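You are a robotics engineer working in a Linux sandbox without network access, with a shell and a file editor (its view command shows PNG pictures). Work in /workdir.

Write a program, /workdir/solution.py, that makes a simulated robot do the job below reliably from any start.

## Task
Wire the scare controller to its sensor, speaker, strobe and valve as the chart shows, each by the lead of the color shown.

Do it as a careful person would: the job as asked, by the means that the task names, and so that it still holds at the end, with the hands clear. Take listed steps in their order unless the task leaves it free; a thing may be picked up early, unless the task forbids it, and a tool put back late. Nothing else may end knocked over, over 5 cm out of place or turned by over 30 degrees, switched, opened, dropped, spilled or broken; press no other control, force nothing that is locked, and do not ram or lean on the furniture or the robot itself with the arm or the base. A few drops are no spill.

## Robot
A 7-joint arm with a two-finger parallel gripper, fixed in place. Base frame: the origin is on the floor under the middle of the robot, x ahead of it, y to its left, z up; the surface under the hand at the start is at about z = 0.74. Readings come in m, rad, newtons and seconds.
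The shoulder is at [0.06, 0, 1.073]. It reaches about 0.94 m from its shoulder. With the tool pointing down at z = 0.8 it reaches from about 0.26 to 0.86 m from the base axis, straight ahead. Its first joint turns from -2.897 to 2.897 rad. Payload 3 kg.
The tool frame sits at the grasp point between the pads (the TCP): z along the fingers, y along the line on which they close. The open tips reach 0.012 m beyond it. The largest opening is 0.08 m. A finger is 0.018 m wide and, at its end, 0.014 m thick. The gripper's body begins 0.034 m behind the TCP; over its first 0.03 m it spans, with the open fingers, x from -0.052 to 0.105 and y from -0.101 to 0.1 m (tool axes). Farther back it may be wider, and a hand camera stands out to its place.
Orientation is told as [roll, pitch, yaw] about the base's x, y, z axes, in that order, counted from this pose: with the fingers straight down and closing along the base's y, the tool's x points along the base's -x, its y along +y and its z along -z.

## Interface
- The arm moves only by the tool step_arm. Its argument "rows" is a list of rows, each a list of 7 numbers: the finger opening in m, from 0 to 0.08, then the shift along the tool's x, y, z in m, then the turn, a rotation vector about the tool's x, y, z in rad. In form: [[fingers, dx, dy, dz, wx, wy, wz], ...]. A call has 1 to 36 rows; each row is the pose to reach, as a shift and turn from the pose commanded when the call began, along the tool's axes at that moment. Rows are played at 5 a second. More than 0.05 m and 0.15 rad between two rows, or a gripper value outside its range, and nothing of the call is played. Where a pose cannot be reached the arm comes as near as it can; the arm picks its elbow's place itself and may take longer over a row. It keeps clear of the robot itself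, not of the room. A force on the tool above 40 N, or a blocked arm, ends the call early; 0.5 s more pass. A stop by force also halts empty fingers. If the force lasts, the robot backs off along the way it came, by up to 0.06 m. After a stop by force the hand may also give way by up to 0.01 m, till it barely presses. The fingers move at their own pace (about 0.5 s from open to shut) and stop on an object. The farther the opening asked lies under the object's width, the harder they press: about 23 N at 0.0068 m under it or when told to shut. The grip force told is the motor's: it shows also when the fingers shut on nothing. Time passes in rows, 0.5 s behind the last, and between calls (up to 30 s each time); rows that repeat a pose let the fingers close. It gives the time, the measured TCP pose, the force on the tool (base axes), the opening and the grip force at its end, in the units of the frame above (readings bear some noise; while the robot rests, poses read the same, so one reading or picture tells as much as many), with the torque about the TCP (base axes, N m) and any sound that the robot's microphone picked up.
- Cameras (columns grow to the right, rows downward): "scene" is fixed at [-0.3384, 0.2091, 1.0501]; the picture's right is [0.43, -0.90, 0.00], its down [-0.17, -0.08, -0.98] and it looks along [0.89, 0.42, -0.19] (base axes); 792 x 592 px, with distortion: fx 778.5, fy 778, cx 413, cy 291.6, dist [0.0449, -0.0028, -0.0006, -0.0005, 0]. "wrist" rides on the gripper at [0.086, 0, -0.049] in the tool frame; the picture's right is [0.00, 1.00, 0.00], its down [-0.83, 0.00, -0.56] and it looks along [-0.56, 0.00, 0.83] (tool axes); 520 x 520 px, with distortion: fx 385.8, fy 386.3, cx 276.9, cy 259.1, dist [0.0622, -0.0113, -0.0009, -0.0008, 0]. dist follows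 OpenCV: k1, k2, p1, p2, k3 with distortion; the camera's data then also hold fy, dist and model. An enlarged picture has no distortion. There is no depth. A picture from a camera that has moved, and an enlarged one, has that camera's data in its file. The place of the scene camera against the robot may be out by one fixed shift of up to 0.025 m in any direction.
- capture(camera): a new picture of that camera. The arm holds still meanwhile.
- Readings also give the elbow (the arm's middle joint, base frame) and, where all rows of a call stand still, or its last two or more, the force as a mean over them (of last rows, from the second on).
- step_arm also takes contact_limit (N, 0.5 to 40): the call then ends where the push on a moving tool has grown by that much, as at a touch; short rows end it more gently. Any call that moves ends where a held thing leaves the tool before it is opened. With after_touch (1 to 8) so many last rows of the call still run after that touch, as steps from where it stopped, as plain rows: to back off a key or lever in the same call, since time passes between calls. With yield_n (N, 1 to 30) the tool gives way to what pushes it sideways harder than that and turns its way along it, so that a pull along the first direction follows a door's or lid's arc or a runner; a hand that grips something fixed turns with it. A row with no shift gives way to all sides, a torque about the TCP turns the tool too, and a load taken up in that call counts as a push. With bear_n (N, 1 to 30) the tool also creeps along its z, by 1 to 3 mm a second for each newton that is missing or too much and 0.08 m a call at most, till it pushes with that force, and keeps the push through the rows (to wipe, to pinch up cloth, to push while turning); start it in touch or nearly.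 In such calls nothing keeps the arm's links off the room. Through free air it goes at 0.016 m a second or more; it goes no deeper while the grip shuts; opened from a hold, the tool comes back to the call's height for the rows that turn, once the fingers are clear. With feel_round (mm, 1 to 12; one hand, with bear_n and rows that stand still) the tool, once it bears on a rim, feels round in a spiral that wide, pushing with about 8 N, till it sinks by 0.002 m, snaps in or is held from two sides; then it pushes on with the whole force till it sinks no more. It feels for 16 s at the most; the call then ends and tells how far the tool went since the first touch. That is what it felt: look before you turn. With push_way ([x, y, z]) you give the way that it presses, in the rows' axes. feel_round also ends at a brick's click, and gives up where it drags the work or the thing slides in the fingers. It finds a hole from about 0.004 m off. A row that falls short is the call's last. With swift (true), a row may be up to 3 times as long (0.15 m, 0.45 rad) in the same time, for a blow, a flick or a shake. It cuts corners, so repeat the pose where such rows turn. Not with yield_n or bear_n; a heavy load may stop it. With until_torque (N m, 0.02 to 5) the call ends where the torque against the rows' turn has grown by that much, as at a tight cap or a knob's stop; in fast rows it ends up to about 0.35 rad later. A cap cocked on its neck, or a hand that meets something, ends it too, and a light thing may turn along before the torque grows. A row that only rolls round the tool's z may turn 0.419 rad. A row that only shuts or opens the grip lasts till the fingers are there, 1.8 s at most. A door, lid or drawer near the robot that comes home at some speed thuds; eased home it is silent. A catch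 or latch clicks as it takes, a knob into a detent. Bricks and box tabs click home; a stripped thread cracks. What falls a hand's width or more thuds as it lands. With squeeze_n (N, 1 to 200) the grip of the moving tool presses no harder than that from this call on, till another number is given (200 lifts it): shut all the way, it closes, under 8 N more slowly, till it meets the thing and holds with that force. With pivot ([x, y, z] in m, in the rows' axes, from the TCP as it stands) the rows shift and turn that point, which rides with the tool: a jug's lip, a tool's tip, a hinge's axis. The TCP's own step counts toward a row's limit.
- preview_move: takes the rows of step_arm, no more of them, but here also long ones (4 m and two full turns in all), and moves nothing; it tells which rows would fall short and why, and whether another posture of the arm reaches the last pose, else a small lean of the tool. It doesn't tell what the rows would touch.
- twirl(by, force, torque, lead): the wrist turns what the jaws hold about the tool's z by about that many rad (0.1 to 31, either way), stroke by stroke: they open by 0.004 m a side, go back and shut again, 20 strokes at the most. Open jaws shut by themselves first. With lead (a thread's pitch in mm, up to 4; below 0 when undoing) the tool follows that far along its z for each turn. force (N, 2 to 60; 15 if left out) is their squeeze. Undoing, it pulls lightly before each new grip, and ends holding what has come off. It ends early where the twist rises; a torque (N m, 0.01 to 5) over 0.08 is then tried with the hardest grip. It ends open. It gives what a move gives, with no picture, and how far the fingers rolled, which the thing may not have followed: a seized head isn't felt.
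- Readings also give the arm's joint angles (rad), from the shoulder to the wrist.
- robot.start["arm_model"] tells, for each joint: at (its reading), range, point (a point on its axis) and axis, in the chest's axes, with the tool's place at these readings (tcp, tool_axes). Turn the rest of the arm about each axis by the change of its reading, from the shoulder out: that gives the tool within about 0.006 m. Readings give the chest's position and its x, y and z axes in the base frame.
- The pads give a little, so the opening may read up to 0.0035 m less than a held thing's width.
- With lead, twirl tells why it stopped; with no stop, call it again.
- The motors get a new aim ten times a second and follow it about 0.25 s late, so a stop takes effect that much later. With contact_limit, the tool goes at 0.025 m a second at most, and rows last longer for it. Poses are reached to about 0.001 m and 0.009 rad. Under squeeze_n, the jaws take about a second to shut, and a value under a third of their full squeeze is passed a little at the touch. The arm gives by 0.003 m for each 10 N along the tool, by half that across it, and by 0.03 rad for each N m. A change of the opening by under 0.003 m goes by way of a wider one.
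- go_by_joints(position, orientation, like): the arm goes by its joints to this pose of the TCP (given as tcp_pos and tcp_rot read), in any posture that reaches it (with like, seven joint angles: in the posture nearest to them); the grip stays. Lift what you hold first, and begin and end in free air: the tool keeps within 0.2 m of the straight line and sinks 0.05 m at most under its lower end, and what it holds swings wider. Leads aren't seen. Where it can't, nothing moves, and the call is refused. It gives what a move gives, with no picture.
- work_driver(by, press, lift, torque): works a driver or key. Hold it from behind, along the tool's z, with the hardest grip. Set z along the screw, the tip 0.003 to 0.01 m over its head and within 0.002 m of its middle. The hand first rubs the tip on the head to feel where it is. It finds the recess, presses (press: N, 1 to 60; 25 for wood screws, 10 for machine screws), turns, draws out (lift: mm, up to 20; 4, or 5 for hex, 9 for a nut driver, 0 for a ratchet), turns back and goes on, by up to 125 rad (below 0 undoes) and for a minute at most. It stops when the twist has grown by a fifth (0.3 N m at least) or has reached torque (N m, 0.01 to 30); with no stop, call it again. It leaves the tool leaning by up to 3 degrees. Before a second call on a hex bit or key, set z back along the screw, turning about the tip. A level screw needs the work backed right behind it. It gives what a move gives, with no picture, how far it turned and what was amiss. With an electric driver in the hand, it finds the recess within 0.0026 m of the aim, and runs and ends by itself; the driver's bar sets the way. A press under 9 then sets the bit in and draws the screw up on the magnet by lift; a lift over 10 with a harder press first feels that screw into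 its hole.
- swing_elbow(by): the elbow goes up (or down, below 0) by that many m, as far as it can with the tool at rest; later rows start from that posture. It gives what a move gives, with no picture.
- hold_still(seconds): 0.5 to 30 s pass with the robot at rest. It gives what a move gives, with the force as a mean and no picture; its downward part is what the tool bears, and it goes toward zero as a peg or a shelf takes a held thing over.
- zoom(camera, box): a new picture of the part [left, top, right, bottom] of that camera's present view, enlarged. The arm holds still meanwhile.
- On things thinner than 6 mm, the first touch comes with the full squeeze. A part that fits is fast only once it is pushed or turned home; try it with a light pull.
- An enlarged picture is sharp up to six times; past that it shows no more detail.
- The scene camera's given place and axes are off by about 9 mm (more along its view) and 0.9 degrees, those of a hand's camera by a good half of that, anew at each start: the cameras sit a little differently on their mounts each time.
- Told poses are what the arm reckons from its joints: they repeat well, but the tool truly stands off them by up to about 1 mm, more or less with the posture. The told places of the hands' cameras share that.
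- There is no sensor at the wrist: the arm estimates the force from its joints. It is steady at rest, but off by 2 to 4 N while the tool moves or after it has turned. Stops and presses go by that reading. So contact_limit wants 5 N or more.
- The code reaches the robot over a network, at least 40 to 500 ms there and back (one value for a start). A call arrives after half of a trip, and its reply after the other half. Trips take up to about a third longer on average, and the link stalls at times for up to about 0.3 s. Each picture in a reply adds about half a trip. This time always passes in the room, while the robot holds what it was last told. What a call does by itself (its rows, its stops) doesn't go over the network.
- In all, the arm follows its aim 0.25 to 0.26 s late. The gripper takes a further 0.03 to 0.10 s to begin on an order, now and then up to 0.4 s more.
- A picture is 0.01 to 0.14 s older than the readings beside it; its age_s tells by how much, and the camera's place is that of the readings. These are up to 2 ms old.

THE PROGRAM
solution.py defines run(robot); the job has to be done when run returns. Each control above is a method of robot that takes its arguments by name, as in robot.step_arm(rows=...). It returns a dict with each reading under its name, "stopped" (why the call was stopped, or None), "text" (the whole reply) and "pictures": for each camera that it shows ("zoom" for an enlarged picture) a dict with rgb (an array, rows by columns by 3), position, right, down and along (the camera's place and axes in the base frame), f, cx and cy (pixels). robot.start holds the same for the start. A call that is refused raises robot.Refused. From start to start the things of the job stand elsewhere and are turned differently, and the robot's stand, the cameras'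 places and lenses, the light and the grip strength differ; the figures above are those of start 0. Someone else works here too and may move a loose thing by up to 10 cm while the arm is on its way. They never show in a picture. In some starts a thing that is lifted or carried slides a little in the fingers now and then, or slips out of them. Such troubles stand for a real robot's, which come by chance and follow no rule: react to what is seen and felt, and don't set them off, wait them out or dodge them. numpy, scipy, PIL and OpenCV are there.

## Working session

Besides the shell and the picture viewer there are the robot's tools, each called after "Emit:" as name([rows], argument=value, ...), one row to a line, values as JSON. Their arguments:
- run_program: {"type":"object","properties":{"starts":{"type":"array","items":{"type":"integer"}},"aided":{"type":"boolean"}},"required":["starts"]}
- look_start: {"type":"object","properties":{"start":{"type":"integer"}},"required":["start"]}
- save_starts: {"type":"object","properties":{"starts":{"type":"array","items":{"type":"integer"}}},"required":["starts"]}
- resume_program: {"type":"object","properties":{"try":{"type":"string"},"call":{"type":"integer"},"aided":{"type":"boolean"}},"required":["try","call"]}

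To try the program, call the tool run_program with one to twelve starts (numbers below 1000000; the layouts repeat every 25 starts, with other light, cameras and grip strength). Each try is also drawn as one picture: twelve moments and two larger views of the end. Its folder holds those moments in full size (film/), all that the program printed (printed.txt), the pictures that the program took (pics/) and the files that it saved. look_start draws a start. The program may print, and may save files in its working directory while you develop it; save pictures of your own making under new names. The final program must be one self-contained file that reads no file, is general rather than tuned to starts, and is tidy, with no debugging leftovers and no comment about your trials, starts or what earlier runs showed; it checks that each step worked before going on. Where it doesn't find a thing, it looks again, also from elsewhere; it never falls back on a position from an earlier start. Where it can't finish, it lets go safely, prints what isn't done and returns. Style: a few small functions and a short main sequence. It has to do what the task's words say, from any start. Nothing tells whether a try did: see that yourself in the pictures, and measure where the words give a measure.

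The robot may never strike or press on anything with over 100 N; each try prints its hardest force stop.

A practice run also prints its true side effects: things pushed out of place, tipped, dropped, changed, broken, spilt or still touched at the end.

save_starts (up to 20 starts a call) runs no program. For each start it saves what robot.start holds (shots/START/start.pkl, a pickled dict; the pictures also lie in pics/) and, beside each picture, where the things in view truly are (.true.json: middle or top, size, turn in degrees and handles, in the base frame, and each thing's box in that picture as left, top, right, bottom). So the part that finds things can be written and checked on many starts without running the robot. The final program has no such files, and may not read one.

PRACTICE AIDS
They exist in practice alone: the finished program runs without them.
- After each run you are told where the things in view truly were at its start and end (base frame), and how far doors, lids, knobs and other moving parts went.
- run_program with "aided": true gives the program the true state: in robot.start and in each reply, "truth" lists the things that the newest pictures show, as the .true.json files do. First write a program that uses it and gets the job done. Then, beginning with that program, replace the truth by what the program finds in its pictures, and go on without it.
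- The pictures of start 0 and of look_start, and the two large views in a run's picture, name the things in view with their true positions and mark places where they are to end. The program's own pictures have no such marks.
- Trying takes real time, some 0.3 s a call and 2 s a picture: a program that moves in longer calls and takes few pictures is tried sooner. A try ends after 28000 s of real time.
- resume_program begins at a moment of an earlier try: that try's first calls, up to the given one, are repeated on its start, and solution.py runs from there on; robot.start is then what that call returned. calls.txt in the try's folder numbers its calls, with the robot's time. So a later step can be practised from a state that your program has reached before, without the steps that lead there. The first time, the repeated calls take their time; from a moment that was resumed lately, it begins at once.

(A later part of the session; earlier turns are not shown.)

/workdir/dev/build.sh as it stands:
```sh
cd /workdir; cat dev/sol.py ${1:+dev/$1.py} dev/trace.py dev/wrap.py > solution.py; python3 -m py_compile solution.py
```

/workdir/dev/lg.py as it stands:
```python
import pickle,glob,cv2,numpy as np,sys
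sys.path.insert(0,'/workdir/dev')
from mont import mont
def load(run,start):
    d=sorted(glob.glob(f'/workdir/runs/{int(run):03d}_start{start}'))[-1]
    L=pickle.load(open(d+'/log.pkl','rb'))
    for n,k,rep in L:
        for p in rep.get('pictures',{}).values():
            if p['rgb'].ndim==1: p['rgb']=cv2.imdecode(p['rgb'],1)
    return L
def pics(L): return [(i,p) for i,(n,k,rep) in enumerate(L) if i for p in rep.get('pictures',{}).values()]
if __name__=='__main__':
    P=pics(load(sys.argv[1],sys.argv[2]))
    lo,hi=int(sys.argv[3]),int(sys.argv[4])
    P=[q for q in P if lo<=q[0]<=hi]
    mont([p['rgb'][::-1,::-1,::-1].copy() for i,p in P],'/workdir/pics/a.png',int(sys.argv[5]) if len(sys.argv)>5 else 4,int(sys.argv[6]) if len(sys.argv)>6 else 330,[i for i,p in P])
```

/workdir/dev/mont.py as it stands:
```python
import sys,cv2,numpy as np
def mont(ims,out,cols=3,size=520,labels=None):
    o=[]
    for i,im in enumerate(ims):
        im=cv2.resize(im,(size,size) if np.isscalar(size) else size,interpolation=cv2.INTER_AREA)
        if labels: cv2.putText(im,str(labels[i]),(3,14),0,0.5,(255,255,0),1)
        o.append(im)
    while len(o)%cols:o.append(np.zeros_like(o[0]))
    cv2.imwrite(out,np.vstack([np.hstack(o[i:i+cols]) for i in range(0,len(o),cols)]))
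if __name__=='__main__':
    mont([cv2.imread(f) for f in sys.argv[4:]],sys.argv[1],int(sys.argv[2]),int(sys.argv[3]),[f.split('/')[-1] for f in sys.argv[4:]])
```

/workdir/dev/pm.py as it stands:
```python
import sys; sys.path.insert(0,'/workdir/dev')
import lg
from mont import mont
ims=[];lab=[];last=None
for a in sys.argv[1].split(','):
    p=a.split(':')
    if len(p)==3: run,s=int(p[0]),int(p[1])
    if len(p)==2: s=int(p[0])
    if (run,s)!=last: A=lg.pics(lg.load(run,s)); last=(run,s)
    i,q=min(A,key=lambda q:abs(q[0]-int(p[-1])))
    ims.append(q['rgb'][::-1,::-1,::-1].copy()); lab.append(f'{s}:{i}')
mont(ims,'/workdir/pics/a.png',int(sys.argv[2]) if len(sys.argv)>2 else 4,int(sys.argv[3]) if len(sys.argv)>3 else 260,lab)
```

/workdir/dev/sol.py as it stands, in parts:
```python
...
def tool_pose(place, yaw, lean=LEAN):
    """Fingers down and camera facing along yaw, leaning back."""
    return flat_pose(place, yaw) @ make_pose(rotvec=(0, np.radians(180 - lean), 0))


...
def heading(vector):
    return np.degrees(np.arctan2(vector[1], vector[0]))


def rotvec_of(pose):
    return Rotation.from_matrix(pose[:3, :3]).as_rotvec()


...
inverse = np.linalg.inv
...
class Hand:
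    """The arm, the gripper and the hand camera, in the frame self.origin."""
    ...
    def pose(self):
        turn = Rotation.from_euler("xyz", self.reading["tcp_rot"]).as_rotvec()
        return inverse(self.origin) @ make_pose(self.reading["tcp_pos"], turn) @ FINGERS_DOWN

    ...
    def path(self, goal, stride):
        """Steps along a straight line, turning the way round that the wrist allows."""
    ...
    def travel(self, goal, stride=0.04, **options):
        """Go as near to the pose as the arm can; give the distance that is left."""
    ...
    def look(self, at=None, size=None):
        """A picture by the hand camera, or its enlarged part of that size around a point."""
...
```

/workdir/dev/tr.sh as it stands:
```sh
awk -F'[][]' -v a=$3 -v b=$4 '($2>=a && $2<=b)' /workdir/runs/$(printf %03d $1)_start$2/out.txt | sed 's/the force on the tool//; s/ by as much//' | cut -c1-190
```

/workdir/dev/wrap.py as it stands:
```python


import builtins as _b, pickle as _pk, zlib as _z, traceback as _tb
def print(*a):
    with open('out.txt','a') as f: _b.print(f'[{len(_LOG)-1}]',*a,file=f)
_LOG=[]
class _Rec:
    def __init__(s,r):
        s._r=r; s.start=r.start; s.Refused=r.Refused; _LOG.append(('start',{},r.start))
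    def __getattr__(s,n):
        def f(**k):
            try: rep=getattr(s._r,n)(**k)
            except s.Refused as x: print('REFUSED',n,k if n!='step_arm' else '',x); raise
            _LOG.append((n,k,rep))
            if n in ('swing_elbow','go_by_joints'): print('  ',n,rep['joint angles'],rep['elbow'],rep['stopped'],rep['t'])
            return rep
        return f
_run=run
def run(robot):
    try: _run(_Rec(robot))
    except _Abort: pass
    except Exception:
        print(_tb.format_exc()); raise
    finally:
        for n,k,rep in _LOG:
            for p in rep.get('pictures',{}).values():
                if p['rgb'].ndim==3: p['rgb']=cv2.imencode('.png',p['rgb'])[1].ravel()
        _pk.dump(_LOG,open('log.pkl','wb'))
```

```bash
cd /workdir; for s in 130 132; do echo == $s; head -5 runs/032_start$s/out.txt | cut -c1-600; done; for s in 1071 1130 1047 1003; do echo == $s; grep -v ' mv .*w 0.0[0-9]* *$' runs/032_start$s/out.txt | cut -c1-500; done; python3 - <<'E'
import pickle,numpy as np
for s in (130,132):
    L=pickle.load(open(f'runs/032_start{s}/log.pkl','rb'))
    print(L[1][0],L[1][2]['text'][:900])
E
```

```text
== 130
[1]    swing_elbow [0.382, -1.038, 1.211, 2.03, 0.941, 1.618, 1.379] [-0.208, -0.0249, 1.2581] None 1.2
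[2]    mv [  28.   459.4 1120.7] yaw 47  F [-2.4, 1.2, 1.4] w 0.0801  SHORT : row 7 (row 7: the arm would meet the robot's body; short by 0.024 m and 0.087 rad)[-0.204, -1.559, 0.976, 2.136, 1.216, 2.061, -0.113]
[2] REFUSED go_by_joints {'position': [0.2196478269547755, 0.46875638221375526, 1.124118420698808], 'orientation': [0.0, 0.0, 1.566188713607443], 'like': [1.2426013246454986, -0.3, 0.0, 2.35, 0.0, 1.05, -0.3235873889619445]} it found no way there; nothing moved
[4]    mv [  27.5  459.4 1120.6] yaw 47  F [-1.6, 1.5, 1.8] w 0.0801  SHORT : row 1 (row 1: the arm would meet the robot's body; short by 0.031 m and 0.122 rad)[-0.204, -1.559, 0.976, 2.136, 1.216, 2.059, -0.11]
[4] REFUSED go_by_joints {'position': [0.2103541982577118, 0.4321749656648963, 1.124118420698808], 'orientation': [0.0, 0.0, 1.5832299325476145], 'like': [1.2360552843345871, -0.3, 0.0, 2.35, 0.0, 1.05, -0.34717464821302735]} it found no way there; nothing moved
== 132
[1]    swing_elbow [1.002, -0.73, 0.922, 2.461, 0.595, 1.239, 1.56] [-0.0891, -0.1111, 1.3421] None 0.9
[2]    mv [ -65.4  385.3 1082.8] yaw 15  F [-1.8, -0.8, -1.1] w 0.08  SHORT : row 3 (row 3: the arm would meet the robot's body; short by 0.034 m and 0.14 rad)[0.387, -1.328, 1.052, 2.389, 1.021, 1.724, 0.768]
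[2] REFUSED go_by_joints {'position': [0.25858514864938315, 0.49448266204167957, 1.124118420698808], 'orientation': [0.0, 0.0, 1.5903872914280262], 'like': [1.1891882534631755, -0.3, 0.0, 2.35, 0.0, 1.05, -0.4011990379648507]} it found no way there; nothing moved
[4]    mv [ -65.6  385.2 1082.8] yaw 15  F [-1.9, -1.1, 0.0] w 0.08  SHORT : row 1 (row 1: the arm would meet the robot's body; short by 0.033 m and 0.14 rad)[0.389, -1.328, 1.052, 2.389, 1.019, 1.724, 0.77]
[4] REFUSED go_by_joints {'position': [0.2524382329614654, 0.4707013668151037, 1.124118420698808], 'orientation': [0.0, 0.0, 1.6291905484845668], 'like': [1.182988324881157, -0.3, 0.0, 2.35, 0.0, 1.05, -0.4462022236034098]} it found no way there; nothing moved
== 1071
[1]    swing_elbow [0.894, -0.136, 0.96, 2.309, 0.141, 0.918, 1.763] [0.0099, 0.0459, 1.3931] None 1.3
[23] CAL [0.2647 0.6391 0.7394] 0.19 [1.03 0.98 0.99]
[25] LEADS ['yellow', 'green', 'red', 'blue']
[28] SCENE t=33 y(-261,-111,170) y(95,-150,-20) g(-226,-20,180) g(137,-11,0) r(-91,-93,180) r(272,-96,0) b(181,-178,0) b(-170,-108,180) {}
[28] FOUND 8
== 1130
[1]    swing_elbow [0.951, -0.169, 0.925, 2.271, 0.162, 0.979, 1.778] [0.0041, 0.0349, 1.3929] None 0.9
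[3]    go_by_joints [1.833, -0.175, 0.066, 2.128, 0.01, 1.189, 0.112] [0.0479, 0.0239, 1.3981] None 6.6
[5]    mv [-200.3  429.7 1124.1] yaw 115  F [1.4, -1.3, 7.4] w 0.08  SHORT : row 4 (row 4: the arm would meet the robot's body; short by 0.033 m and 0.07 rad)[2.74, -0.208, -0.585, 2.126, -0.12, 1.192, 0.202]
[5] REFUSED go_by_joints {'position': [-0.29391656241161607, 0.38690347530743147, 1.124118420698808], 'orientation': [0.0, 0.0, 2.2204536300990094], 'like': [2.3121064239912594, -0.3, 0.0, 2.35, 0.0, 1.05, 0.09165279389225]} it found no way there; nothing moved
[7]    mv [-199.9  429.9 1124.1] yaw 115  F [1.2, -0.6, 7.3] w 0.08  SHORT : row 1 (row 1: the arm would meet the robot's body; short by 0.038 m and 0.087 rad)[2.74, -0.209, -0.585, 2.126, -0.12, 1.192, 0.202]
[7] REFUSED go_by_joints {'position': [-0.4298913434485533, 0.22643912579946873, 1.124118420698808], 'orientation': [0.0, 0.0, 2.6567859430975913], 'like': [2.708944158498847, -0.3, 0.0, 2.35, 0.0, 1.05, 0.05215821540125587]} it found no way there; nothing moved
[10]    go_by_joints [1.426, -0.253, 0.042, 2.211, 0.012, 1.182, 0.112] [0.057, 0.001, 1.3999] None 16.3
[27] CAL [0.2148 0.6408 0.7396] 0.09 [0.96 0.98 1.07]
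[29]    go_by_joints [1.021, -0.361, 0.201, 2.391, 0.326, 0.716, -0.555] [0.0271, -0.0221, 1.3971] None 39.9
[30] LEADS ['yellow', 'green', 'red', 'blue']
[32]    go_by_joints [0.986, -0.297, 0.229, 1.967, -0.026, 1.703, -0.377] [0.0361, -0.0019, 1.3989] None 43.2
[34] SCENE t=43 y(230,-171,0) y(-133,-160,180) g(-97,-15,180) g(266,-17,0) r(158,-152,-10) r(-197,-78,160) b(276,-122,0) b(-86,-97,180) {}
[34] FOUND 8
== 1047
[1]    swing_elbow [1.85, -0.047, 0.213, 2.269, 0.014, 0.92, 2.056] [0.025, 0.058, 1.3918] None 0.9
[3]    go_by_joints [1.379, -0.072, -0.108, 2.016, -0.009, 1.199, -0.319] [0.0802, 0.056, 1.3942] None 5.5
[20] CAL [0.2152 0.6893 0.7397] 0.08 [0.97 0.99 1.04]
[22]    go_by_joints [0.969, -0.218, 0.284, 2.253, 0.293, 0.703, -0.501] [0.046, 0.0199, 1.399] None 26.2
[23] LEADS ['yellow', 'green', 'red', 'blue']
[25]    go_by_joints [1.045, -0.145, 0.22, 1.815, -0.049, 1.717, -0.314] [0.062, 0.0389, 1.3969] None 29.1
[27] SCENE t=29 y(-89,-93,180) y(272,-72,0) g(-224,-76,180) g(137,-43,10) r(-151,-206,180) r(212,-193,0) b(260,-125,-10) b(-86,-30,170) {}
[27] FOUND 8
== 1003
[1]    swing_elbow [0.22, -0.536, 0.014, 2.601, 0.009, 1.079, 0.229] [-0.0278, -0.0188, 1.387] None 1.0
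[19] CAL [0.3646 0.5903 0.7395] 0.0 [0.99 0.99 1.02]
[21] LEADS ['yellow', 'green', 'red', 'blue']
[24] SCENE t=32 y(229,-110,10) y(-130,-158,-170) g(-105,-26,-170) g(255,-24,10) r(197,-180,10) r(-164,-217,-170) b(-233,-22,180) b(128,-8,10) {}
[24] FOUND 8
swing_elbow t: 1.2
tcp_pos: [-0.1848, 0.4489, 1.118]
tcp_rot: [0.0, 0.0, 0.002]
force: [-1.2, -0.8, 0.0]
wrist_torque: [0.08, -0.04, 0.12]
grip_width: 0.0801
finger_force: 0.1
joint angles: [0.382, -1.038, 1.211, 2.03, 0.941, 1.618, 1.379]
elbow: [-0.208, -0.0249, 1.2581]
out of reach, approached as far as the arm can: row 1
chest position: [0.0001, 0.0002, 1.0731]
chest axes: [[1.0, 0.0, 0.0], [0.0, 1.0, 0.0], [0.0, 0.0, 1.0]]
swing_elbow t: 0.9
tcp_pos: [-0.1303, 0.3632, 1.0744]
tcp_rot: [0.0, 0.0, 0.0]
force: [-0.1, -0.9, 0.7]
wrist_torque: [0.09, 0.05, 0.04]
grip_width: 0.08
finger_force: 0.1
joint angles: [1.002, -0.73, 0.922, 2.461, 0.595, 1.239, 1.56]
elbow: [-0.0891, -0.1111, 1.3421]
out of reach, approached as far as the arm can: row 1
chest position: [0.0002, 0.0001, 1.073]
chest axes: [[1.0, 0.0, 0.0], [0.0, 1.0, 0.0], [0.0, 0.0, 1.0]]
```

```bash
cd /workdir; python3 - <<'E'
import cv2,numpy as np
a=[cv2.resize(cv2.imread(f),(600,450)) for f in ('runs/032_start130/pics/000_scene.png','runs/032_start132/pics/000_scene.png')]
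b=[cv2.resize(cv2.imread(f),(600,600)) for f in ('runs/032_start130/pics/000_wrist.png','runs/032_start132/pics/000_wrist.png')]
cv2.imwrite('pics/a.png',np.vstack([np.hstack(a),np.hstack(b)]))
E
cat runs/032_start1130/pics/000_scene.json
cat > dev/ex.py <<'E'


def run(robot):
    hand = Hand(robot)
    def gbj(p, yaw, like=True):
        b = float(np.arctan2(p[1], p[0]-0.06))
        k = dict(like=[b, -0.3, 0, 2.35, 0, 1.05, b-yaw]) if like else {}
        try:
            hand.reading = robot.go_by_joints(position=list(p), orientation=[0, 0, yaw], **k); return True
        except robot.Refused: return False
    def pv(goal):
        rows=[[0.08, *s[:3, 3].tolist(), *rotvec_of(s).tolist()] for s in hand.path(goal,0.04)]
        print('PV', np.round(goal[:3,3],2), round(heading(-goal[:3,0])), robot.preview_move(rows=rows)['text'])
    p = robot.start['tcp_pos']
    for q,y in (((0.25,0.47,1.124),90),((0.25,0.47,1.124),0),((p[0],0.65,1.124),0),((p[0],p[1],p[2]),90),((0.25,0.65,1.124),0)):
        pv(tool_pose(q,y,0))
    gbj(p,0.0)
    for i in range(4):
        hand.reading = robot.swing_elbow(by=0.02)
    gbj((0.25,0.47,1.124),1.57) or gbj((0.25,0.47,1.124),1.57,False) or gbj((0.25,0.47,1.124),0.0) or gbj((0.25,0.47,1.124),0.0,False)
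E
sh dev/build.sh ex
```

```text
{"position": [-0.5782, 0.3478, 1.0558], "right": [0.1772, -0.9842, 0.0], "down": [-0.2117, -0.0381, -0.9766], "along": [0.9612, 0.173, -0.2151], "f": 800.9, "cx": 413.0, "cy": 291.6, "fy": 800.4, "dist": [0.0449, -0.0028, -0.0006, -0.0005, 0], "model": "radial", "age_s": 0.052}
```

View /workdir/pics/a.png

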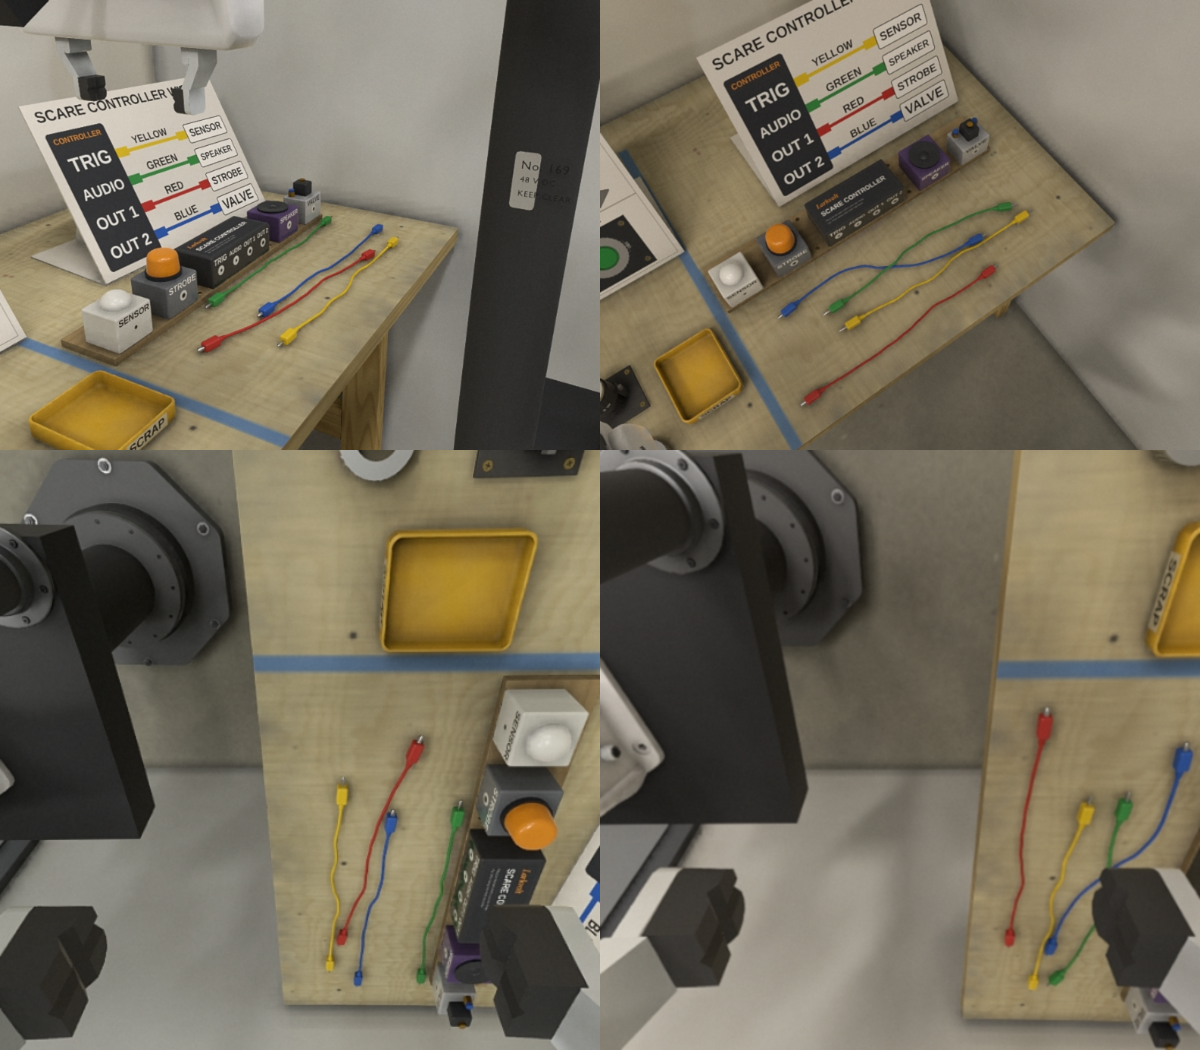

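Emit:
run_program(starts=[130,132])

```text
start 130: the program ran to its end; ended at 7 s after 14 calls; force stops 0; side effects: none; picture: runs/033_start130/film.png
truly, at the start (base frame, m): yellow lead middle [0.264, 0.474, 0.743]; yellow plug middle [0.081, 0.48, 0.746], turned -25.0 degrees; yellow plug middle [0.447, 0.468, 0.746], turned 5.0 degrees; green lead middle [0.3, 0.623, 0.743]; green plug middle [0.117, 0.624, 0.746], turned 8.0 degrees; green plug middle [0.483, 0.623, 0.746], turned 18.0 degrees; red lead middle [0.196, 0.522, 0.743]; red plug middle [0.02, 0.56, 0.746], turned 55.0 degrees; red plug middle [0.374, 0.487, 0.746], turned -106.0 degrees; blue lead middle [0.31, 0.53, 0.743]; blue plug middle [0.13, 0.543, 0.746], turned 12.0 degrees; blue plug middle [0.49, 0.517, 0.746], turned 1.0 degrees; knurled bezel middle [-0.27, 0.495, 0.753], turned 90.0 degrees; scrap tray middle [-0.155, 0.57, 0.752], turned 0.0 degrees
truly, at the end (base frame, m): yellow lead middle [0.264, 0.474, 0.743]; yellow plug middle [0.081, 0.48, 0.746], turned -25.0 degrees; yellow plug middle [0.447, 0.468, 0.746], turned 5.0 degrees; green lead middle [0.3, 0.623, 0.743]; green plug middle [0.117, 0.624, 0.746], turned 8.0 degrees; green plug middle [0.483, 0.623, 0.746], turned 18.0 degrees; red lead middle [0.196, 0.522, 0.743]; red plug middle [0.02, 0.56, 0.746], turned 55.0 degrees; red plug middle [0.374, 0.487, 0.746], turned -106.0 degrees; blue lead middle [0.31, 0.53, 0.743]; blue plug middle [0.13, 0.543, 0.746], turned 12.0 degrees; blue plug middle [0.49, 0.517, 0.746], turned 1.0 degrees; knurled bezel middle [-0.27, 0.495, 0.753], turned 90.0 degrees; scrap tray middle [-0.155, 0.57, 0.752], turned 0.0 degrees

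start 132: the program ran to its end; ended at 4 s after 14 calls; force stops 0; side effects: none; picture: runs/033_start132/film.png
truly, at the start (base frame, m): yellow lead middle [0.323, 0.546, 0.743]; yellow plug middle [0.14, 0.552, 0.746], turned -35.0 degrees; yellow plug middle [0.506, 0.541, 0.746], turned -15.0 degrees; green lead middle [0.316, 0.602, 0.744]; green plug middle [0.134, 0.593, 0.746], turned 7.0 degrees; green plug middle [0.494, 0.575, 0.746], turned 29.0 degrees; red lead middle [0.205, 0.489, 0.743]; red plug middle [0.025, 0.487, 0.746], turned -2.0 degrees; red plug middle [0.386, 0.492, 0.746], turned -19.0 degrees; blue lead middle [0.237, 0.607, 0.743]; blue plug middle [0.066, 0.635, 0.746], turned -21.0 degrees; blue plug middle [0.407, 0.554, 0.746], turned 37.0 degrees; knurled bezel middle [-0.22, 0.545, 0.753], turned 90.0 degrees; scrap tray middle [-0.105, 0.62, 0.752], turned 0.0 degrees
truly, at the end (base frame, m): yellow lead middle [0.323, 0.546, 0.743]; yellow plug middle [0.14, 0.552, 0.746], turned -35.0 degrees; yellow plug middle [0.506, 0.541, 0.746], turned -15.0 degrees; green lead middle [0.316, 0.602, 0.744]; green plug middle [0.134, 0.593, 0.746], turned 7.0 degrees; green plug middle [0.494, 0.575, 0.746], turned 29.0 degrees; red lead middle [0.205, 0.489, 0.743]; red plug middle [0.025, 0.487, 0.746], turned -2.0 degrees; red plug middle [0.386, 0.492, 0.746], turned -19.0 degrees; blue lead middle [0.237, 0.607, 0.743]; blue plug middle [0.066, 0.635, 0.746], turned -21.0 degrees; blue plug middle [0.407, 0.554, 0.746], turned 37.0 degrees; knurled bezel middle [-0.22, 0.545, 0.753], turned 90.0 degrees; scrap tray middle [-0.105, 0.62, 0.752], turned 0.0 degrees
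```

```bash
cd /workdir; for s in 130 132; do echo == $s; cat runs/033_start$s/out.txt | cut -c1-700; done
```

```text
== 130
[1] PV [0.25 0.47 1.12] 90 would fall short: row 6, 7, 8, 9, 10, 11, 12 (row 6: the arm would meet the robot's body; short by 0.008 m and 0.035 rad; another posture of the arm reaches the last pose)
[2] PV [0.25 0.47 1.12] 0 would fall short: row 6, 7, 8, 9, 10, 11 (row 6: the arm would meet the robot's body; short by 0.03 m and 0.0 rad; another posture of the arm reaches the last pose)
[3] PV [-0.18  0.65  1.12] 0 would fall short: row 4, 5, 6 (row 4: the arm would meet the robot's body; short by 0.034 m and 0.0 rad; another posture of the arm reaches the last pose)
[4] PV [-0.18  0.45  1.12] 90 every row is in reach
[5] PV [0.25 0.65 1.12] 0 would fall short: row 5, 6, 7, 8, 9, 10, 11, 12 (row 5: the arm would meet the robot's body; short by 0.037 m and 0.0 rad; another posture of the arm reaches the last pose)
[5] REFUSED go_by_joints {'position': [-0.1848, 0.4489, 1.118], 'orientation': [0, 0, 0.0], 'like': [2.070049396517194, -0.3, 0, 2.35, 0, 1.05, 2.070049396517194]} it found no way there; nothing moved
[6]    swing_elbow [0.33, -1.155, 1.182, 2.018, 1.025, 1.709, 1.328] [-0.226, -0.0169, 1.2291] None 2.6
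[7]    swing_elbow [0.36, -1.089, 1.199, 2.025, 0.977, 1.656, 1.356] [-0.216, -0.0223, 1.2461] None 3.7
[8]    swing_elbow [0.384, -1.037, 1.213, 2.03, 0.939, 1.616, 1.381] [-0.2071, -0.0248, 1.259] None 4.8
[9]    swing_elbow [0.384, -1.037, 1.213, 2.03, 0.939, 1.616, 1.379] [-0.2071, -0.0248, 1.259] None 5.9
[9] REFUSED go_by_joints {'position': [0.25, 0.47, 1.124], 'orientation': [0, 0, 1.57], 'like': [1.186626962402297, -0.3, 0, 2.35, 0, 1.05, -0.38337303759770314]} it found no way there; nothing moved
[9] REFUSED go_by_joints {'position': [0.25, 0.47, 1.124], 'orientation': [0, 0, 1.57]} it found no way there; nothing moved
[9] REFUSED go_by_joints {'position': [0.25, 0.47, 1.124], 'orientation': [0, 0, 0.0], 'like': [1.186626962402297, -0.3, 0, 2.35, 0, 1.05, 1.186626962402297]} it found no way there; nothing moved
[9] REFUSED go_by_joints {'position': [0.25, 0.47, 1.124], 'orientation': [0, 0, 0.0]} it found no way there; nothing moved
== 132
[1] PV [0.25 0.47 1.12] 90 would fall short: row 3, 4, 5, 6, 7, 8, 9, 10, 11, 12 (row 3: the arm would meet the robot's body; short by 0.033 m and 0.122 rad; another posture of the arm reaches the last pose)
[2] PV [0.25 0.47 1.12] 0 would fall short: row 2, 3, 4, 5, 6, 7, 8, 9, 10 (row 2: the arm would meet the robot's body; short by 0.009 m and 0.0 rad; another posture of the arm reaches the last pose)
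[3] PV [-0.13  0.65  1.12] 0 would fall short: row 6, 7, 8 (row 6: the arm would meet the robot's body; short by 0.03 m and 0.0 rad; another posture of the arm reaches the last pose)
[4] PV [-0.13  0.36  1.07] 90 every row is in reach
[5] PV [0.25 0.65 1.12] 0 would fall short: row 2, 6, 7, 8, 9, 10, 11, 12 (row 2: the arm would meet the robot's body; short by 0.01 m and 0.0 rad; another posture of the arm reaches the last pose)
[5] REFUSED go_by_joints {'position': [-0.1304, 0.3631, 1.0744], 'orientation': [0, 0, 0.0], 'like': [2.0537520313774804, -0.3, 0, 2.35, 0, 1.05, 2.0537520313774804]} it found no way there; nothing moved
[6]    swing_elbow [1.002, -0.73, 0.922, 2.461, 0.595, 1.239, 1.56] [-0.0891, -0.1111, 1.3421] None 1.1
[7]    swing_elbow [1.002, -0.73, 0.922, 2.461, 0.595, 1.239, 1.56] [-0.0891, -0.1111, 1.3421] None 2.0
[8]    swing_elbow [1.002, -0.73, 0.922, 2.461, 0.595, 1.239, 1.56] [-0.0891, -0.1111, 1.3421] None 2.8
[9]    swing_elbow [1.002, -0.73, 0.922, 2.461, 0.595, 1.239, 1.56] [-0.0891, -0.1111, 1.3421] None 3.7
[9] REFUSED go_by_joints {'position': [0.25, 0.47, 1.124], 'orientation': [0, 0, 1.57], 'like': [1.186626962402297, -0.3, 0, 2.35, 0, 1.05, -0.38337303759770314]} it found no way there; nothing moved
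[9] REFUSED go_by_joints {'position': [0.25, 0.47, 1.124], 'orientation': [0, 0, 1.57]} it found no way there; nothing moved
[9] REFUSED go_by_joints {'position': [0.25, 0.47, 1.124], 'orientation': [0, 0, 0.0], 'like': [1.186626962402297, -0.3, 0, 2.35, 0, 1.05, 1.186626962402297]} it found no way there; nothing moved
[9] REFUSED go_by_joints {'position': [0.25, 0.47, 1.124], 'orientation': [0, 0, 0.0]} it found no way there; nothing moved
```

```bash
cd /workdir; cat > dev/ex.py <<'E'


def run(robot):
    hand = Hand(robot)
    def pv(*goals):
        rows=[]
        for g in goals:
            s=inverse(hand.pose)@g
            rows.append([0.08, *s[:3, 3].tolist(), *rotvec_of(s).tolist()])
        print('PV', [(np.round(g[:3,3],2).tolist(), round(heading(-g[:3,0]))) for g in goals], robot.preview_move(rows=rows)['text'])
    p = np.array(robot.start['tcp_pos'])
    for z in (1.2,1.28,1.36,1.44,1.52):
        pv(tool_pose((p[0],p[1],z),0,0),tool_pose((0.25,0.47,z),0,0),tool_pose((0.25,0.47,1.124),90,0))
        pv(tool_pose((p[0],p[1],z),90,0),tool_pose((0.25,0.47,z),90,0),tool_pose((0.25,0.47,1.124),90,0))
        pv(tool_pose((p[0]-0.1,p[1]-0.1,p[2]),90,0),tool_pose((p[0]-0.1,p[1]-0.1,z),90,0),tool_pose((0,0.5,z),90,0),tool_pose((0.25,0.47,z),90,0),tool_pose((0.25,0.47,1.124),90,0))
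    if p[0]>0:
        for q,yaw,lean in (((0.3,0.5,1.2),180,50),((0.3,0.5,1.2),200,60),((0.15,0.6,1.25),220,60)):
            hand.travel(tool_pose(q,yaw,lean)); hand.look()
E
sh dev/build.sh ex
```

```text
(no output)
```

Emit:
run_program(starts=[130,132,0])

```text
start 130: the program ran to its end; ended at 4 s after 15 calls; force stops 0; side effects: none; picture: runs/034_start130/film.png
truly, at the start (base frame, m): yellow lead middle [0.264, 0.474, 0.743]; yellow plug middle [0.081, 0.48, 0.746], turned -25.0 degrees; yellow plug middle [0.447, 0.468, 0.746], turned 5.0 degrees; green lead middle [0.3, 0.623, 0.743]; green plug middle [0.117, 0.624, 0.746], turned 8.0 degrees; green plug middle [0.483, 0.623, 0.746], turned 18.0 degrees; red lead middle [0.196, 0.522, 0.743]; red plug middle [0.02, 0.56, 0.746], turned 55.0 degrees; red plug middle [0.374, 0.487, 0.746], turned -106.0 degrees; blue lead middle [0.31, 0.53, 0.743]; blue plug middle [0.13, 0.543, 0.746], turned 12.0 degrees; blue plug middle [0.49, 0.517, 0.746], turned 1.0 degrees; knurled bezel middle [-0.27, 0.495, 0.753], turned 90.0 degrees; scrap tray middle [-0.155, 0.57, 0.752], turned 0.0 degrees
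truly, at the end (base frame, m): yellow lead middle [0.264, 0.474, 0.743]; yellow plug middle [0.081, 0.48, 0.746], turned -25.0 degrees; yellow plug middle [0.447, 0.468, 0.746], turned 5.0 degrees; green lead middle [0.3, 0.623, 0.743]; green plug middle [0.117, 0.624, 0.746], turned 8.0 degrees; green plug middle [0.483, 0.623, 0.746], turned 18.0 degrees; red lead middle [0.196, 0.522, 0.743]; red plug middle [0.02, 0.56, 0.746], turned 55.0 degrees; red plug middle [0.374, 0.487, 0.746], turned -106.0 degrees; blue lead middle [0.31, 0.53, 0.743]; blue plug middle [0.13, 0.543, 0.746], turned 12.0 degrees; blue plug middle [0.49, 0.517, 0.746], turned 1.0 degrees; knurled bezel middle [-0.27, 0.495, 0.753], turned 90.0 degrees; scrap tray middle [-0.155, 0.57, 0.752], turned 0.0 degrees

start 132: the program ran to its end; ended at 1 s after 15 calls; force stops 0; side effects: none; picture: runs/034_start132/film.png
truly, at the start (base frame, m): yellow lead middle [0.323, 0.546, 0.743]; yellow plug middle [0.14, 0.552, 0.746], turned -35.0 degrees; yellow plug middle [0.506, 0.541, 0.746], turned -15.0 degrees; green lead middle [0.316, 0.602, 0.744]; green plug middle [0.134, 0.593, 0.746], turned 7.0 degrees; green plug middle [0.494, 0.575, 0.746], turned 29.0 degrees; red lead middle [0.205, 0.489, 0.743]; red plug middle [0.025, 0.487, 0.746], turned -2.0 degrees; red plug middle [0.386, 0.492, 0.746], turned -19.0 degrees; blue lead middle [0.237, 0.607, 0.743]; blue plug middle [0.066, 0.635, 0.746], turned -21.0 degrees; blue plug middle [0.407, 0.554, 0.746], turned 37.0 degrees; knurled bezel middle [-0.22, 0.545, 0.753], turned 90.0 degrees; scrap tray middle [-0.105, 0.62, 0.752], turned 0.0 degrees
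truly, at the end (base frame, m): yellow lead middle [0.323, 0.546, 0.743]; yellow plug middle [0.14, 0.552, 0.746], turned -35.0 degrees; yellow plug middle [0.506, 0.541, 0.746], turned -15.0 degrees; green lead middle [0.316, 0.602, 0.744]; green plug middle [0.134, 0.593, 0.746], turned 7.0 degrees; green plug middle [0.494, 0.575, 0.746], turned 29.0 degrees; red lead middle [0.205, 0.489, 0.743]; red plug middle [0.025, 0.487, 0.746], turned -2.0 degrees; red plug middle [0.386, 0.492, 0.746], turned -19.0 degrees; blue lead middle [0.237, 0.607, 0.743]; blue plug middle [0.066, 0.635, 0.746], turned -21.0 degrees; blue plug middle [0.407, 0.554, 0.746], turned 37.0 degrees; knurled bezel middle [-0.22, 0.545, 0.753], turned 90.0 degrees; scrap tray middle [-0.105, 0.62, 0.752], turned 0.0 degrees

start 0: the program ran to its end; ended at 11 s after 21 calls; force stops 0; side effects: none; picture: runs/034_start0/film.png
truly, at the start (base frame, m): yellow lead middle [0.399, 0.471, 0.743]; yellow plug middle [0.216, 0.473, 0.746], turned -24.0 degrees; yellow plug middle [0.582, 0.469, 0.746], turned 6.0 degrees; green lead middle [0.406, 0.6, 0.743]; green plug middle [0.224, 0.625, 0.746], turned 1.0 degrees; green plug middle [0.587, 0.575, 0.746], turned 10.0 degrees; red lead middle [0.483, 0.442, 0.743]; red plug middle [0.302, 0.448, 0.746], turned -5.0 degrees; red plug middle [0.663, 0.436, 0.746], turned -21.0 degrees; blue lead middle [0.426, 0.541, 0.743]; blue plug middle [0.246, 0.545, 0.746], turned 16.0 degrees; blue plug middle [0.607, 0.537, 0.746], turned 2.0 degrees
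truly, at the end (base frame, m): yellow lead middle [0.399, 0.471, 0.743]; yellow plug middle [0.216, 0.473, 0.746], turned -24.0 degrees; yellow plug middle [0.582, 0.469, 0.746], turned 6.0 degrees; green lead middle [0.406, 0.6, 0.743]; green plug middle [0.224, 0.625, 0.746], turned 1.0 degrees; green plug middle [0.587, 0.575, 0.746], turned 10.0 degrees; red lead middle [0.483, 0.442, 0.743]; red plug middle [0.302, 0.448, 0.746], turned -5.0 degrees; red plug middle [0.663, 0.436, 0.746], turned -21.0 degrees; blue lead middle [0.426, 0.541, 0.743]; blue plug middle [0.246, 0.545, 0.746], turned 16.0 degrees; blue plug middle [0.607, 0.537, 0.746], turned 2.0 degrees
```

```bash
cd /workdir; for s in 130 132; do echo == $s; cat runs/034_start$s/out.txt | sed 's/another posture of the arm reaches the last pose/AP/; s/, (\[0.25, 0.47, 1.12\], 90)//'| cut -c1-300; done; tail -3 runs/034_start0/out.txt; cd dev; python3 pm.py 34:0:17,19,21 3 440
```

```text
== 130
[1] PV [([-0.18, 0.45, 1.2], 0), ([0.25, 0.47, 1.2], 0)] would fall short: row 2, 3 (row 2: the arm would meet the robot's body; short by 0.274 m and 0.0 rad; AP)
[2] PV [([-0.18, 0.45, 1.2], 90), ([0.25, 0.47, 1.2], 90)] would fall short: row 2, 3 (row 2: the arm would meet the robot's body; short by 0.278 m and 0.0 rad; AP)
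[3] PV [([-0.28, 0.35, 1.12], 90), ([-0.28, 0.35, 1.2], 90), ([0.0, 0.5, 1.2], 90), ([0.25, 0.47, 1.2], 90)] would fall short: row 3, 4, 5 (row 3: the arm would meet the robot's body; short by 0.047 m and 0.0 rad; AP)
[4] PV [([-0.18, 0.45, 1.28], 0), ([0.25, 0.47, 1.28], 0)] would fall short: row 2, 3 (row 2: the arm would meet the robot's body; short by 0.363 m and 0.0 rad; AP)
[5] PV [([-0.18, 0.45, 1.28], 90), ([0.25, 0.47, 1.28], 90)] would fall short: row 2, 3 (row 2: the arm would meet the robot's body; short by 0.372 m and 0.0 rad; AP)
[6] PV [([-0.28, 0.35, 1.12], 90), ([-0.28, 0.35, 1.28], 90), ([0.0, 0.5, 1.28], 90), ([0.25, 0.47, 1.28], 90)] would fall short: row 3, 4, 5 (row 3: the arm would meet the robot's body; short by 0.285 m and 0.0 rad; AP)
[7] PV [([-0.18, 0.45, 1.36], 0), ([0.25, 0.47, 1.36], 0)] would fall short: row 1, 2, 3 (row 1: the arm would meet the robot's body; short by 0.036 m and 0.0 rad; AP)
[8] PV [([-0.18, 0.45, 1.36], 90), ([0.25, 0.47, 1.36], 90)] would fall short: row 1, 2, 3 (row 1: the arm would meet the robot's body; short by 0.029 m and 0.192 rad; AP)
[9] PV [([-0.28, 0.35, 1.12], 90), ([-0.28, 0.35, 1.36], 90), ([0.0, 0.5, 1.36], 90), ([0.25, 0.47, 1.36], 90)] would fall short: row 3, 4, 5 (row 3: the arm would meet the robot's body; short by 0.318 m and 0.0 rad; AP)
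[10] PV [([-0.18, 0.45, 1.44], 0), ([0.25, 0.47, 1.44], 0)] would fall short: row 1, 2, 3 (row 1: the arm would meet the robot's body; short by 0.115 m and 0.0 rad; AP)
[11] PV [([-0.18, 0.45, 1.44], 90), ([0.25, 0.47, 1.44], 90)] would fall short: row 1, 2, 3 (row 1: the arm would meet the robot's body; short by 0.106 m and 0.524 rad; AP)
[12] PV [([-0.28, 0.35, 1.12], 90), ([-0.28, 0.35, 1.44], 90), ([0.0, 0.5, 1.44], 90), ([0.25, 0.47, 1.44], 90)] would fall short: row 2, 3, 4, 5 (row 2: the arm would meet the robot's body; short by 0.058 m and 0.0 rad; AP)
[13] PV [([-0.18, 0.45, 1.52], 0), ([0.25, 0.47, 1.52], 0)] would fall short: row 1, 2, 3 (row 1: the arm would meet the robot's body; short by 0.188 m and 0.0 rad; AP)
[14] PV [([-0.18, 0.45, 1.52], 90), ([0.25, 0.47, 1.52], 90)] would fall short: row 1, 2, 3 (row 1: the arm would meet the robot's body; short by 0.195 m and 0.768 rad; AP)
[15] PV [([-0.28, 0.35, 1.12], 90), ([-0.28, 0.35, 1.52], 90), ([0.0, 0.5, 1.52], 90), ([0.25, 0.47, 1.52], 90)] would fall short: row 2, 3, 4, 5 (row 2: the arm would meet the robot's body; short by 0.089 m and 0.0 rad; AP)
== 132
[1] PV [([-0.13, 0.36, 1.2], 0), ([0.25, 0.47, 1.2], 0)] would fall short: row 2, 3 (row 2: the arm would meet the robot's body; short by 0.346 m and 0.0 rad; AP)
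[2] PV [([-0.13, 0.36, 1.2], 90), ([0.25, 0.47, 1.2], 90)] would fall short: row 2, 3 (row 2: the arm would meet the robot's body; short by 0.355 m and 0.0 rad; AP)
[3] PV [([-0.23, 0.26, 1.07], 90), ([-0.23, 0.26, 1.2], 90), ([0.0, 0.5, 1.2], 90), ([0.25, 0.47, 1.2], 90)] would fall short: row 1, 2, 3, 4, 5 (row 1: the arm would meet the robot's body; short by 0.094 m and 1.047 rad; AP)
[4] PV [([-0.13, 0.36, 1.28], 0), ([0.25, 0.47, 1.28], 0)] would fall short: row 1, 2, 3 (row 1: the arm would meet the robot's body; short by 0.031 m and 0.0 rad; AP)
[5] PV [([-0.13, 0.36, 1.28], 90), ([0.25, 0.47, 1.28], 90)] would fall short: row 1, 2, 3 (row 1: the arm would meet the robot's body; short by 0.037 m and 0.279 rad; AP)
[6] PV [([-0.23, 0.26, 1.07], 90), ([-0.23, 0.26, 1.28], 90), ([0.0, 0.5, 1.28], 90), ([0.25, 0.47, 1.28], 90)] would fall short: row 1, 2, 3, 4, 5 (row 1: the arm would meet the robot's body; short by 0.094 m and 1.047 rad; AP)
[7] PV [([-0.13, 0.36, 1.36], 0), ([0.25, 0.47, 1.36], 0)] would fall short: row 1, 2, 3 (row 1: the arm would meet the robot's body; short by 0.128 m and 0.0 rad; AP)
[8] PV [([-0.13, 0.36, 1.36], 90), ([0.25, 0.47, 1.36], 90)] would fall short: row 1, 2, 3 (row 1: the arm would meet the robot's body; short by 0.112 m and 0.628 rad; AP)
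[9] PV [([-0.23, 0.26, 1.07], 90), ([-0.23, 0.26, 1.36], 90), ([0.0, 0.5, 1.36], 90), ([0.25, 0.47, 1.36], 90)] would fall short: row 1, 2, 3, 4, 5 (row 1: the arm would meet the robot's body; short by 0.094 m and 1.047 rad; AP)
[10] PV [([-0.13, 0.36, 1.44], 0), ([0.25, 0.47, 1.44], 0)] would fall short: row 1, 2, 3 (row 1: the arm would meet the robot's body; short by 0.194 m and 0.0 rad; AP)
[11] PV [([-0.13, 0.36, 1.44], 90), ([0.25, 0.47, 1.44], 90)] would fall short: row 1, 2, 3 (row 1: the arm would meet the robot's body; short by 0.208 m and 0.89 rad; AP)
[12] PV [([-0.23, 0.26, 1.07], 90), ([-0.23, 0.26, 1.44], 90), ([0.0, 0.5, 1.44], 90), ([0.25, 0.47, 1.44], 90)] would fall short: row 1, 2, 3, 4, 5 (row 1: the arm would meet the robot's body; short by 0.094 m and 1.047 rad; AP)
[13] PV [([-0.13, 0.36, 1.52], 0), ([0.25, 0.47, 1.52], 0)] would fall short: row 1, 2, 3 (row 1: the arm would meet the robot's body; short by 0.272 m and 0.0 rad; AP)
[14] PV [([-0.13, 0.36, 1.52], 90), ([0.25, 0.47, 1.52], 90)] would fall short: row 1, 2, 3 (row 1: the arm would meet the robot's body; short by 0.273 m and 0.96 rad; AP)
[15] PV [([-0.23, 0.26, 1.07], 90), ([-0.23, 0.26, 1.52], 90), ([0.0, 0.5, 1.52], 90), ([0.25, 0.47, 1.52], 90)] would fall short: row 1, 2, 3, 4, 5 (row 1: the arm would meet the robot's body; short by 0.094 m and 1.047 rad; AP)
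[16]    mv [ 300.3  499.9 1199.8] yaw -180  F [-1.7, -2.0, -2.2] w 0.08  
[18]    mv [ 299.8  500.1 1200. ] yaw -161  F [-1.7, -1.3, -2.1] w 0.08  
[20]    mv [ 225.1  549.2 1225.3] yaw -150  F [-1.1, -0.8, -2.4] w 0.08  SHORT : row 3 (row 3: the arm is stretched; short by 0.019 m and 0.035 rad)[1.068, 0.915, -0.164, 0.442, 1.028, 2.611, -2.073]
```

View /workdir/pics/a.png

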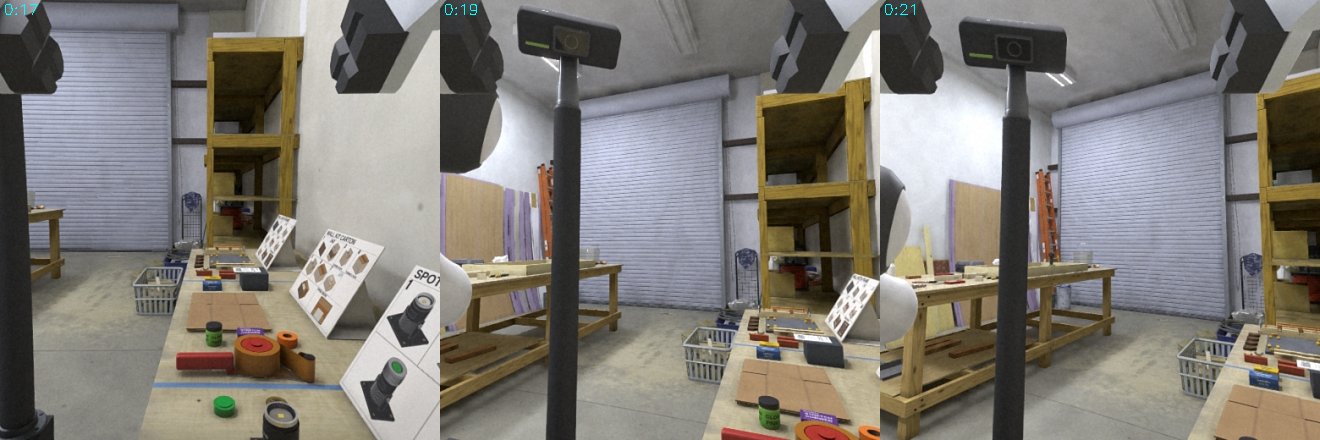

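View /workdir/runs/032_start130/film.png

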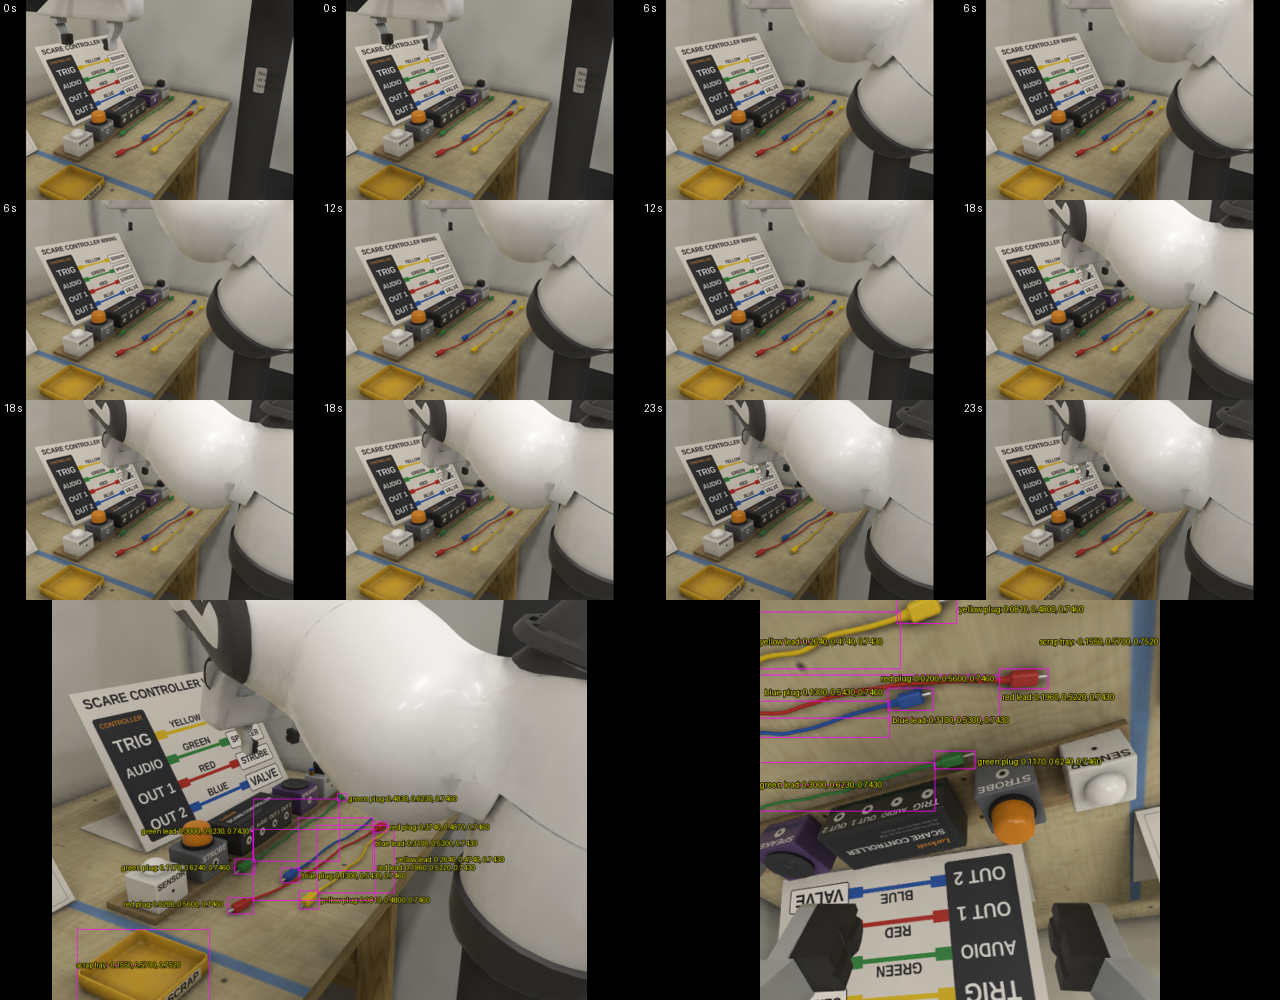

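```bash
cd /workdir; cat > dev/ex.py <<'E'


def run(robot):
    hand = Hand(robot)
    p = np.array(robot.start['tcp_pos'])
    for q,yaw,lean in (((p[0],0.5,p[2]),140,0),((p[0],0.5,p[2]),240,0),((p[0],0.45,p[2]),260,30),((p[0],0.40,p[2]+.05),260,60)):
        hand.travel(tool_pose(q,yaw,lean)); v=hand.look(); print(hand.reading['joint angles'],hand.reading['elbow'],np.round(v.pose[:3,3],3))
E
sh dev/build.sh ex
```

```text
(no output)
```

Emit:
run_program(starts=[132])

```text
start 132: the program ran to its end; ended at 12 s after 8 calls; force stops 0; side effects: none; picture: runs/035_start132/film.png
truly, at the start (base frame, m): yellow lead middle [0.323, 0.546, 0.743]; yellow plug middle [0.14, 0.552, 0.746], turned -35.0 degrees; yellow plug middle [0.506, 0.541, 0.746], turned -15.0 degrees; green lead middle [0.316, 0.602, 0.744]; green plug middle [0.134, 0.593, 0.746], turned 7.0 degrees; green plug middle [0.494, 0.575, 0.746], turned 29.0 degrees; red lead middle [0.205, 0.489, 0.743]; red plug middle [0.025, 0.487, 0.746], turned -2.0 degrees; red plug middle [0.386, 0.492, 0.746], turned -19.0 degrees; blue lead middle [0.237, 0.607, 0.743]; blue plug middle [0.066, 0.635, 0.746], turned -21.0 degrees; blue plug middle [0.407, 0.554, 0.746], turned 37.0 degrees; knurled bezel middle [-0.22, 0.545, 0.753], turned 90.0 degrees; scrap tray middle [-0.105, 0.62, 0.752], turned 0.0 degrees
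truly, at the end (base frame, m): yellow lead middle [0.323, 0.546, 0.743]; yellow plug middle [0.14, 0.552, 0.746], turned -35.0 degrees; yellow plug middle [0.506, 0.541, 0.746], turned -15.0 degrees; green lead middle [0.316, 0.602, 0.744]; green plug middle [0.134, 0.593, 0.746], turned 7.0 degrees; green plug middle [0.494, 0.575, 0.746], turned 29.0 degrees; red lead middle [0.205, 0.489, 0.743]; red plug middle [0.025, 0.487, 0.746], turned -2.0 degrees; red plug middle [0.386, 0.492, 0.746], turned -19.0 degrees; blue lead middle [0.237, 0.607, 0.743]; blue plug middle [0.066, 0.635, 0.746], turned -21.0 degrees; blue plug middle [0.407, 0.554, 0.746], turned 37.0 degrees; knurled bezel middle [-0.22, 0.545, 0.753], turned 90.0 degrees; scrap tray middle [-0.105, 0.62, 0.752], turned 0.0 degrees
```

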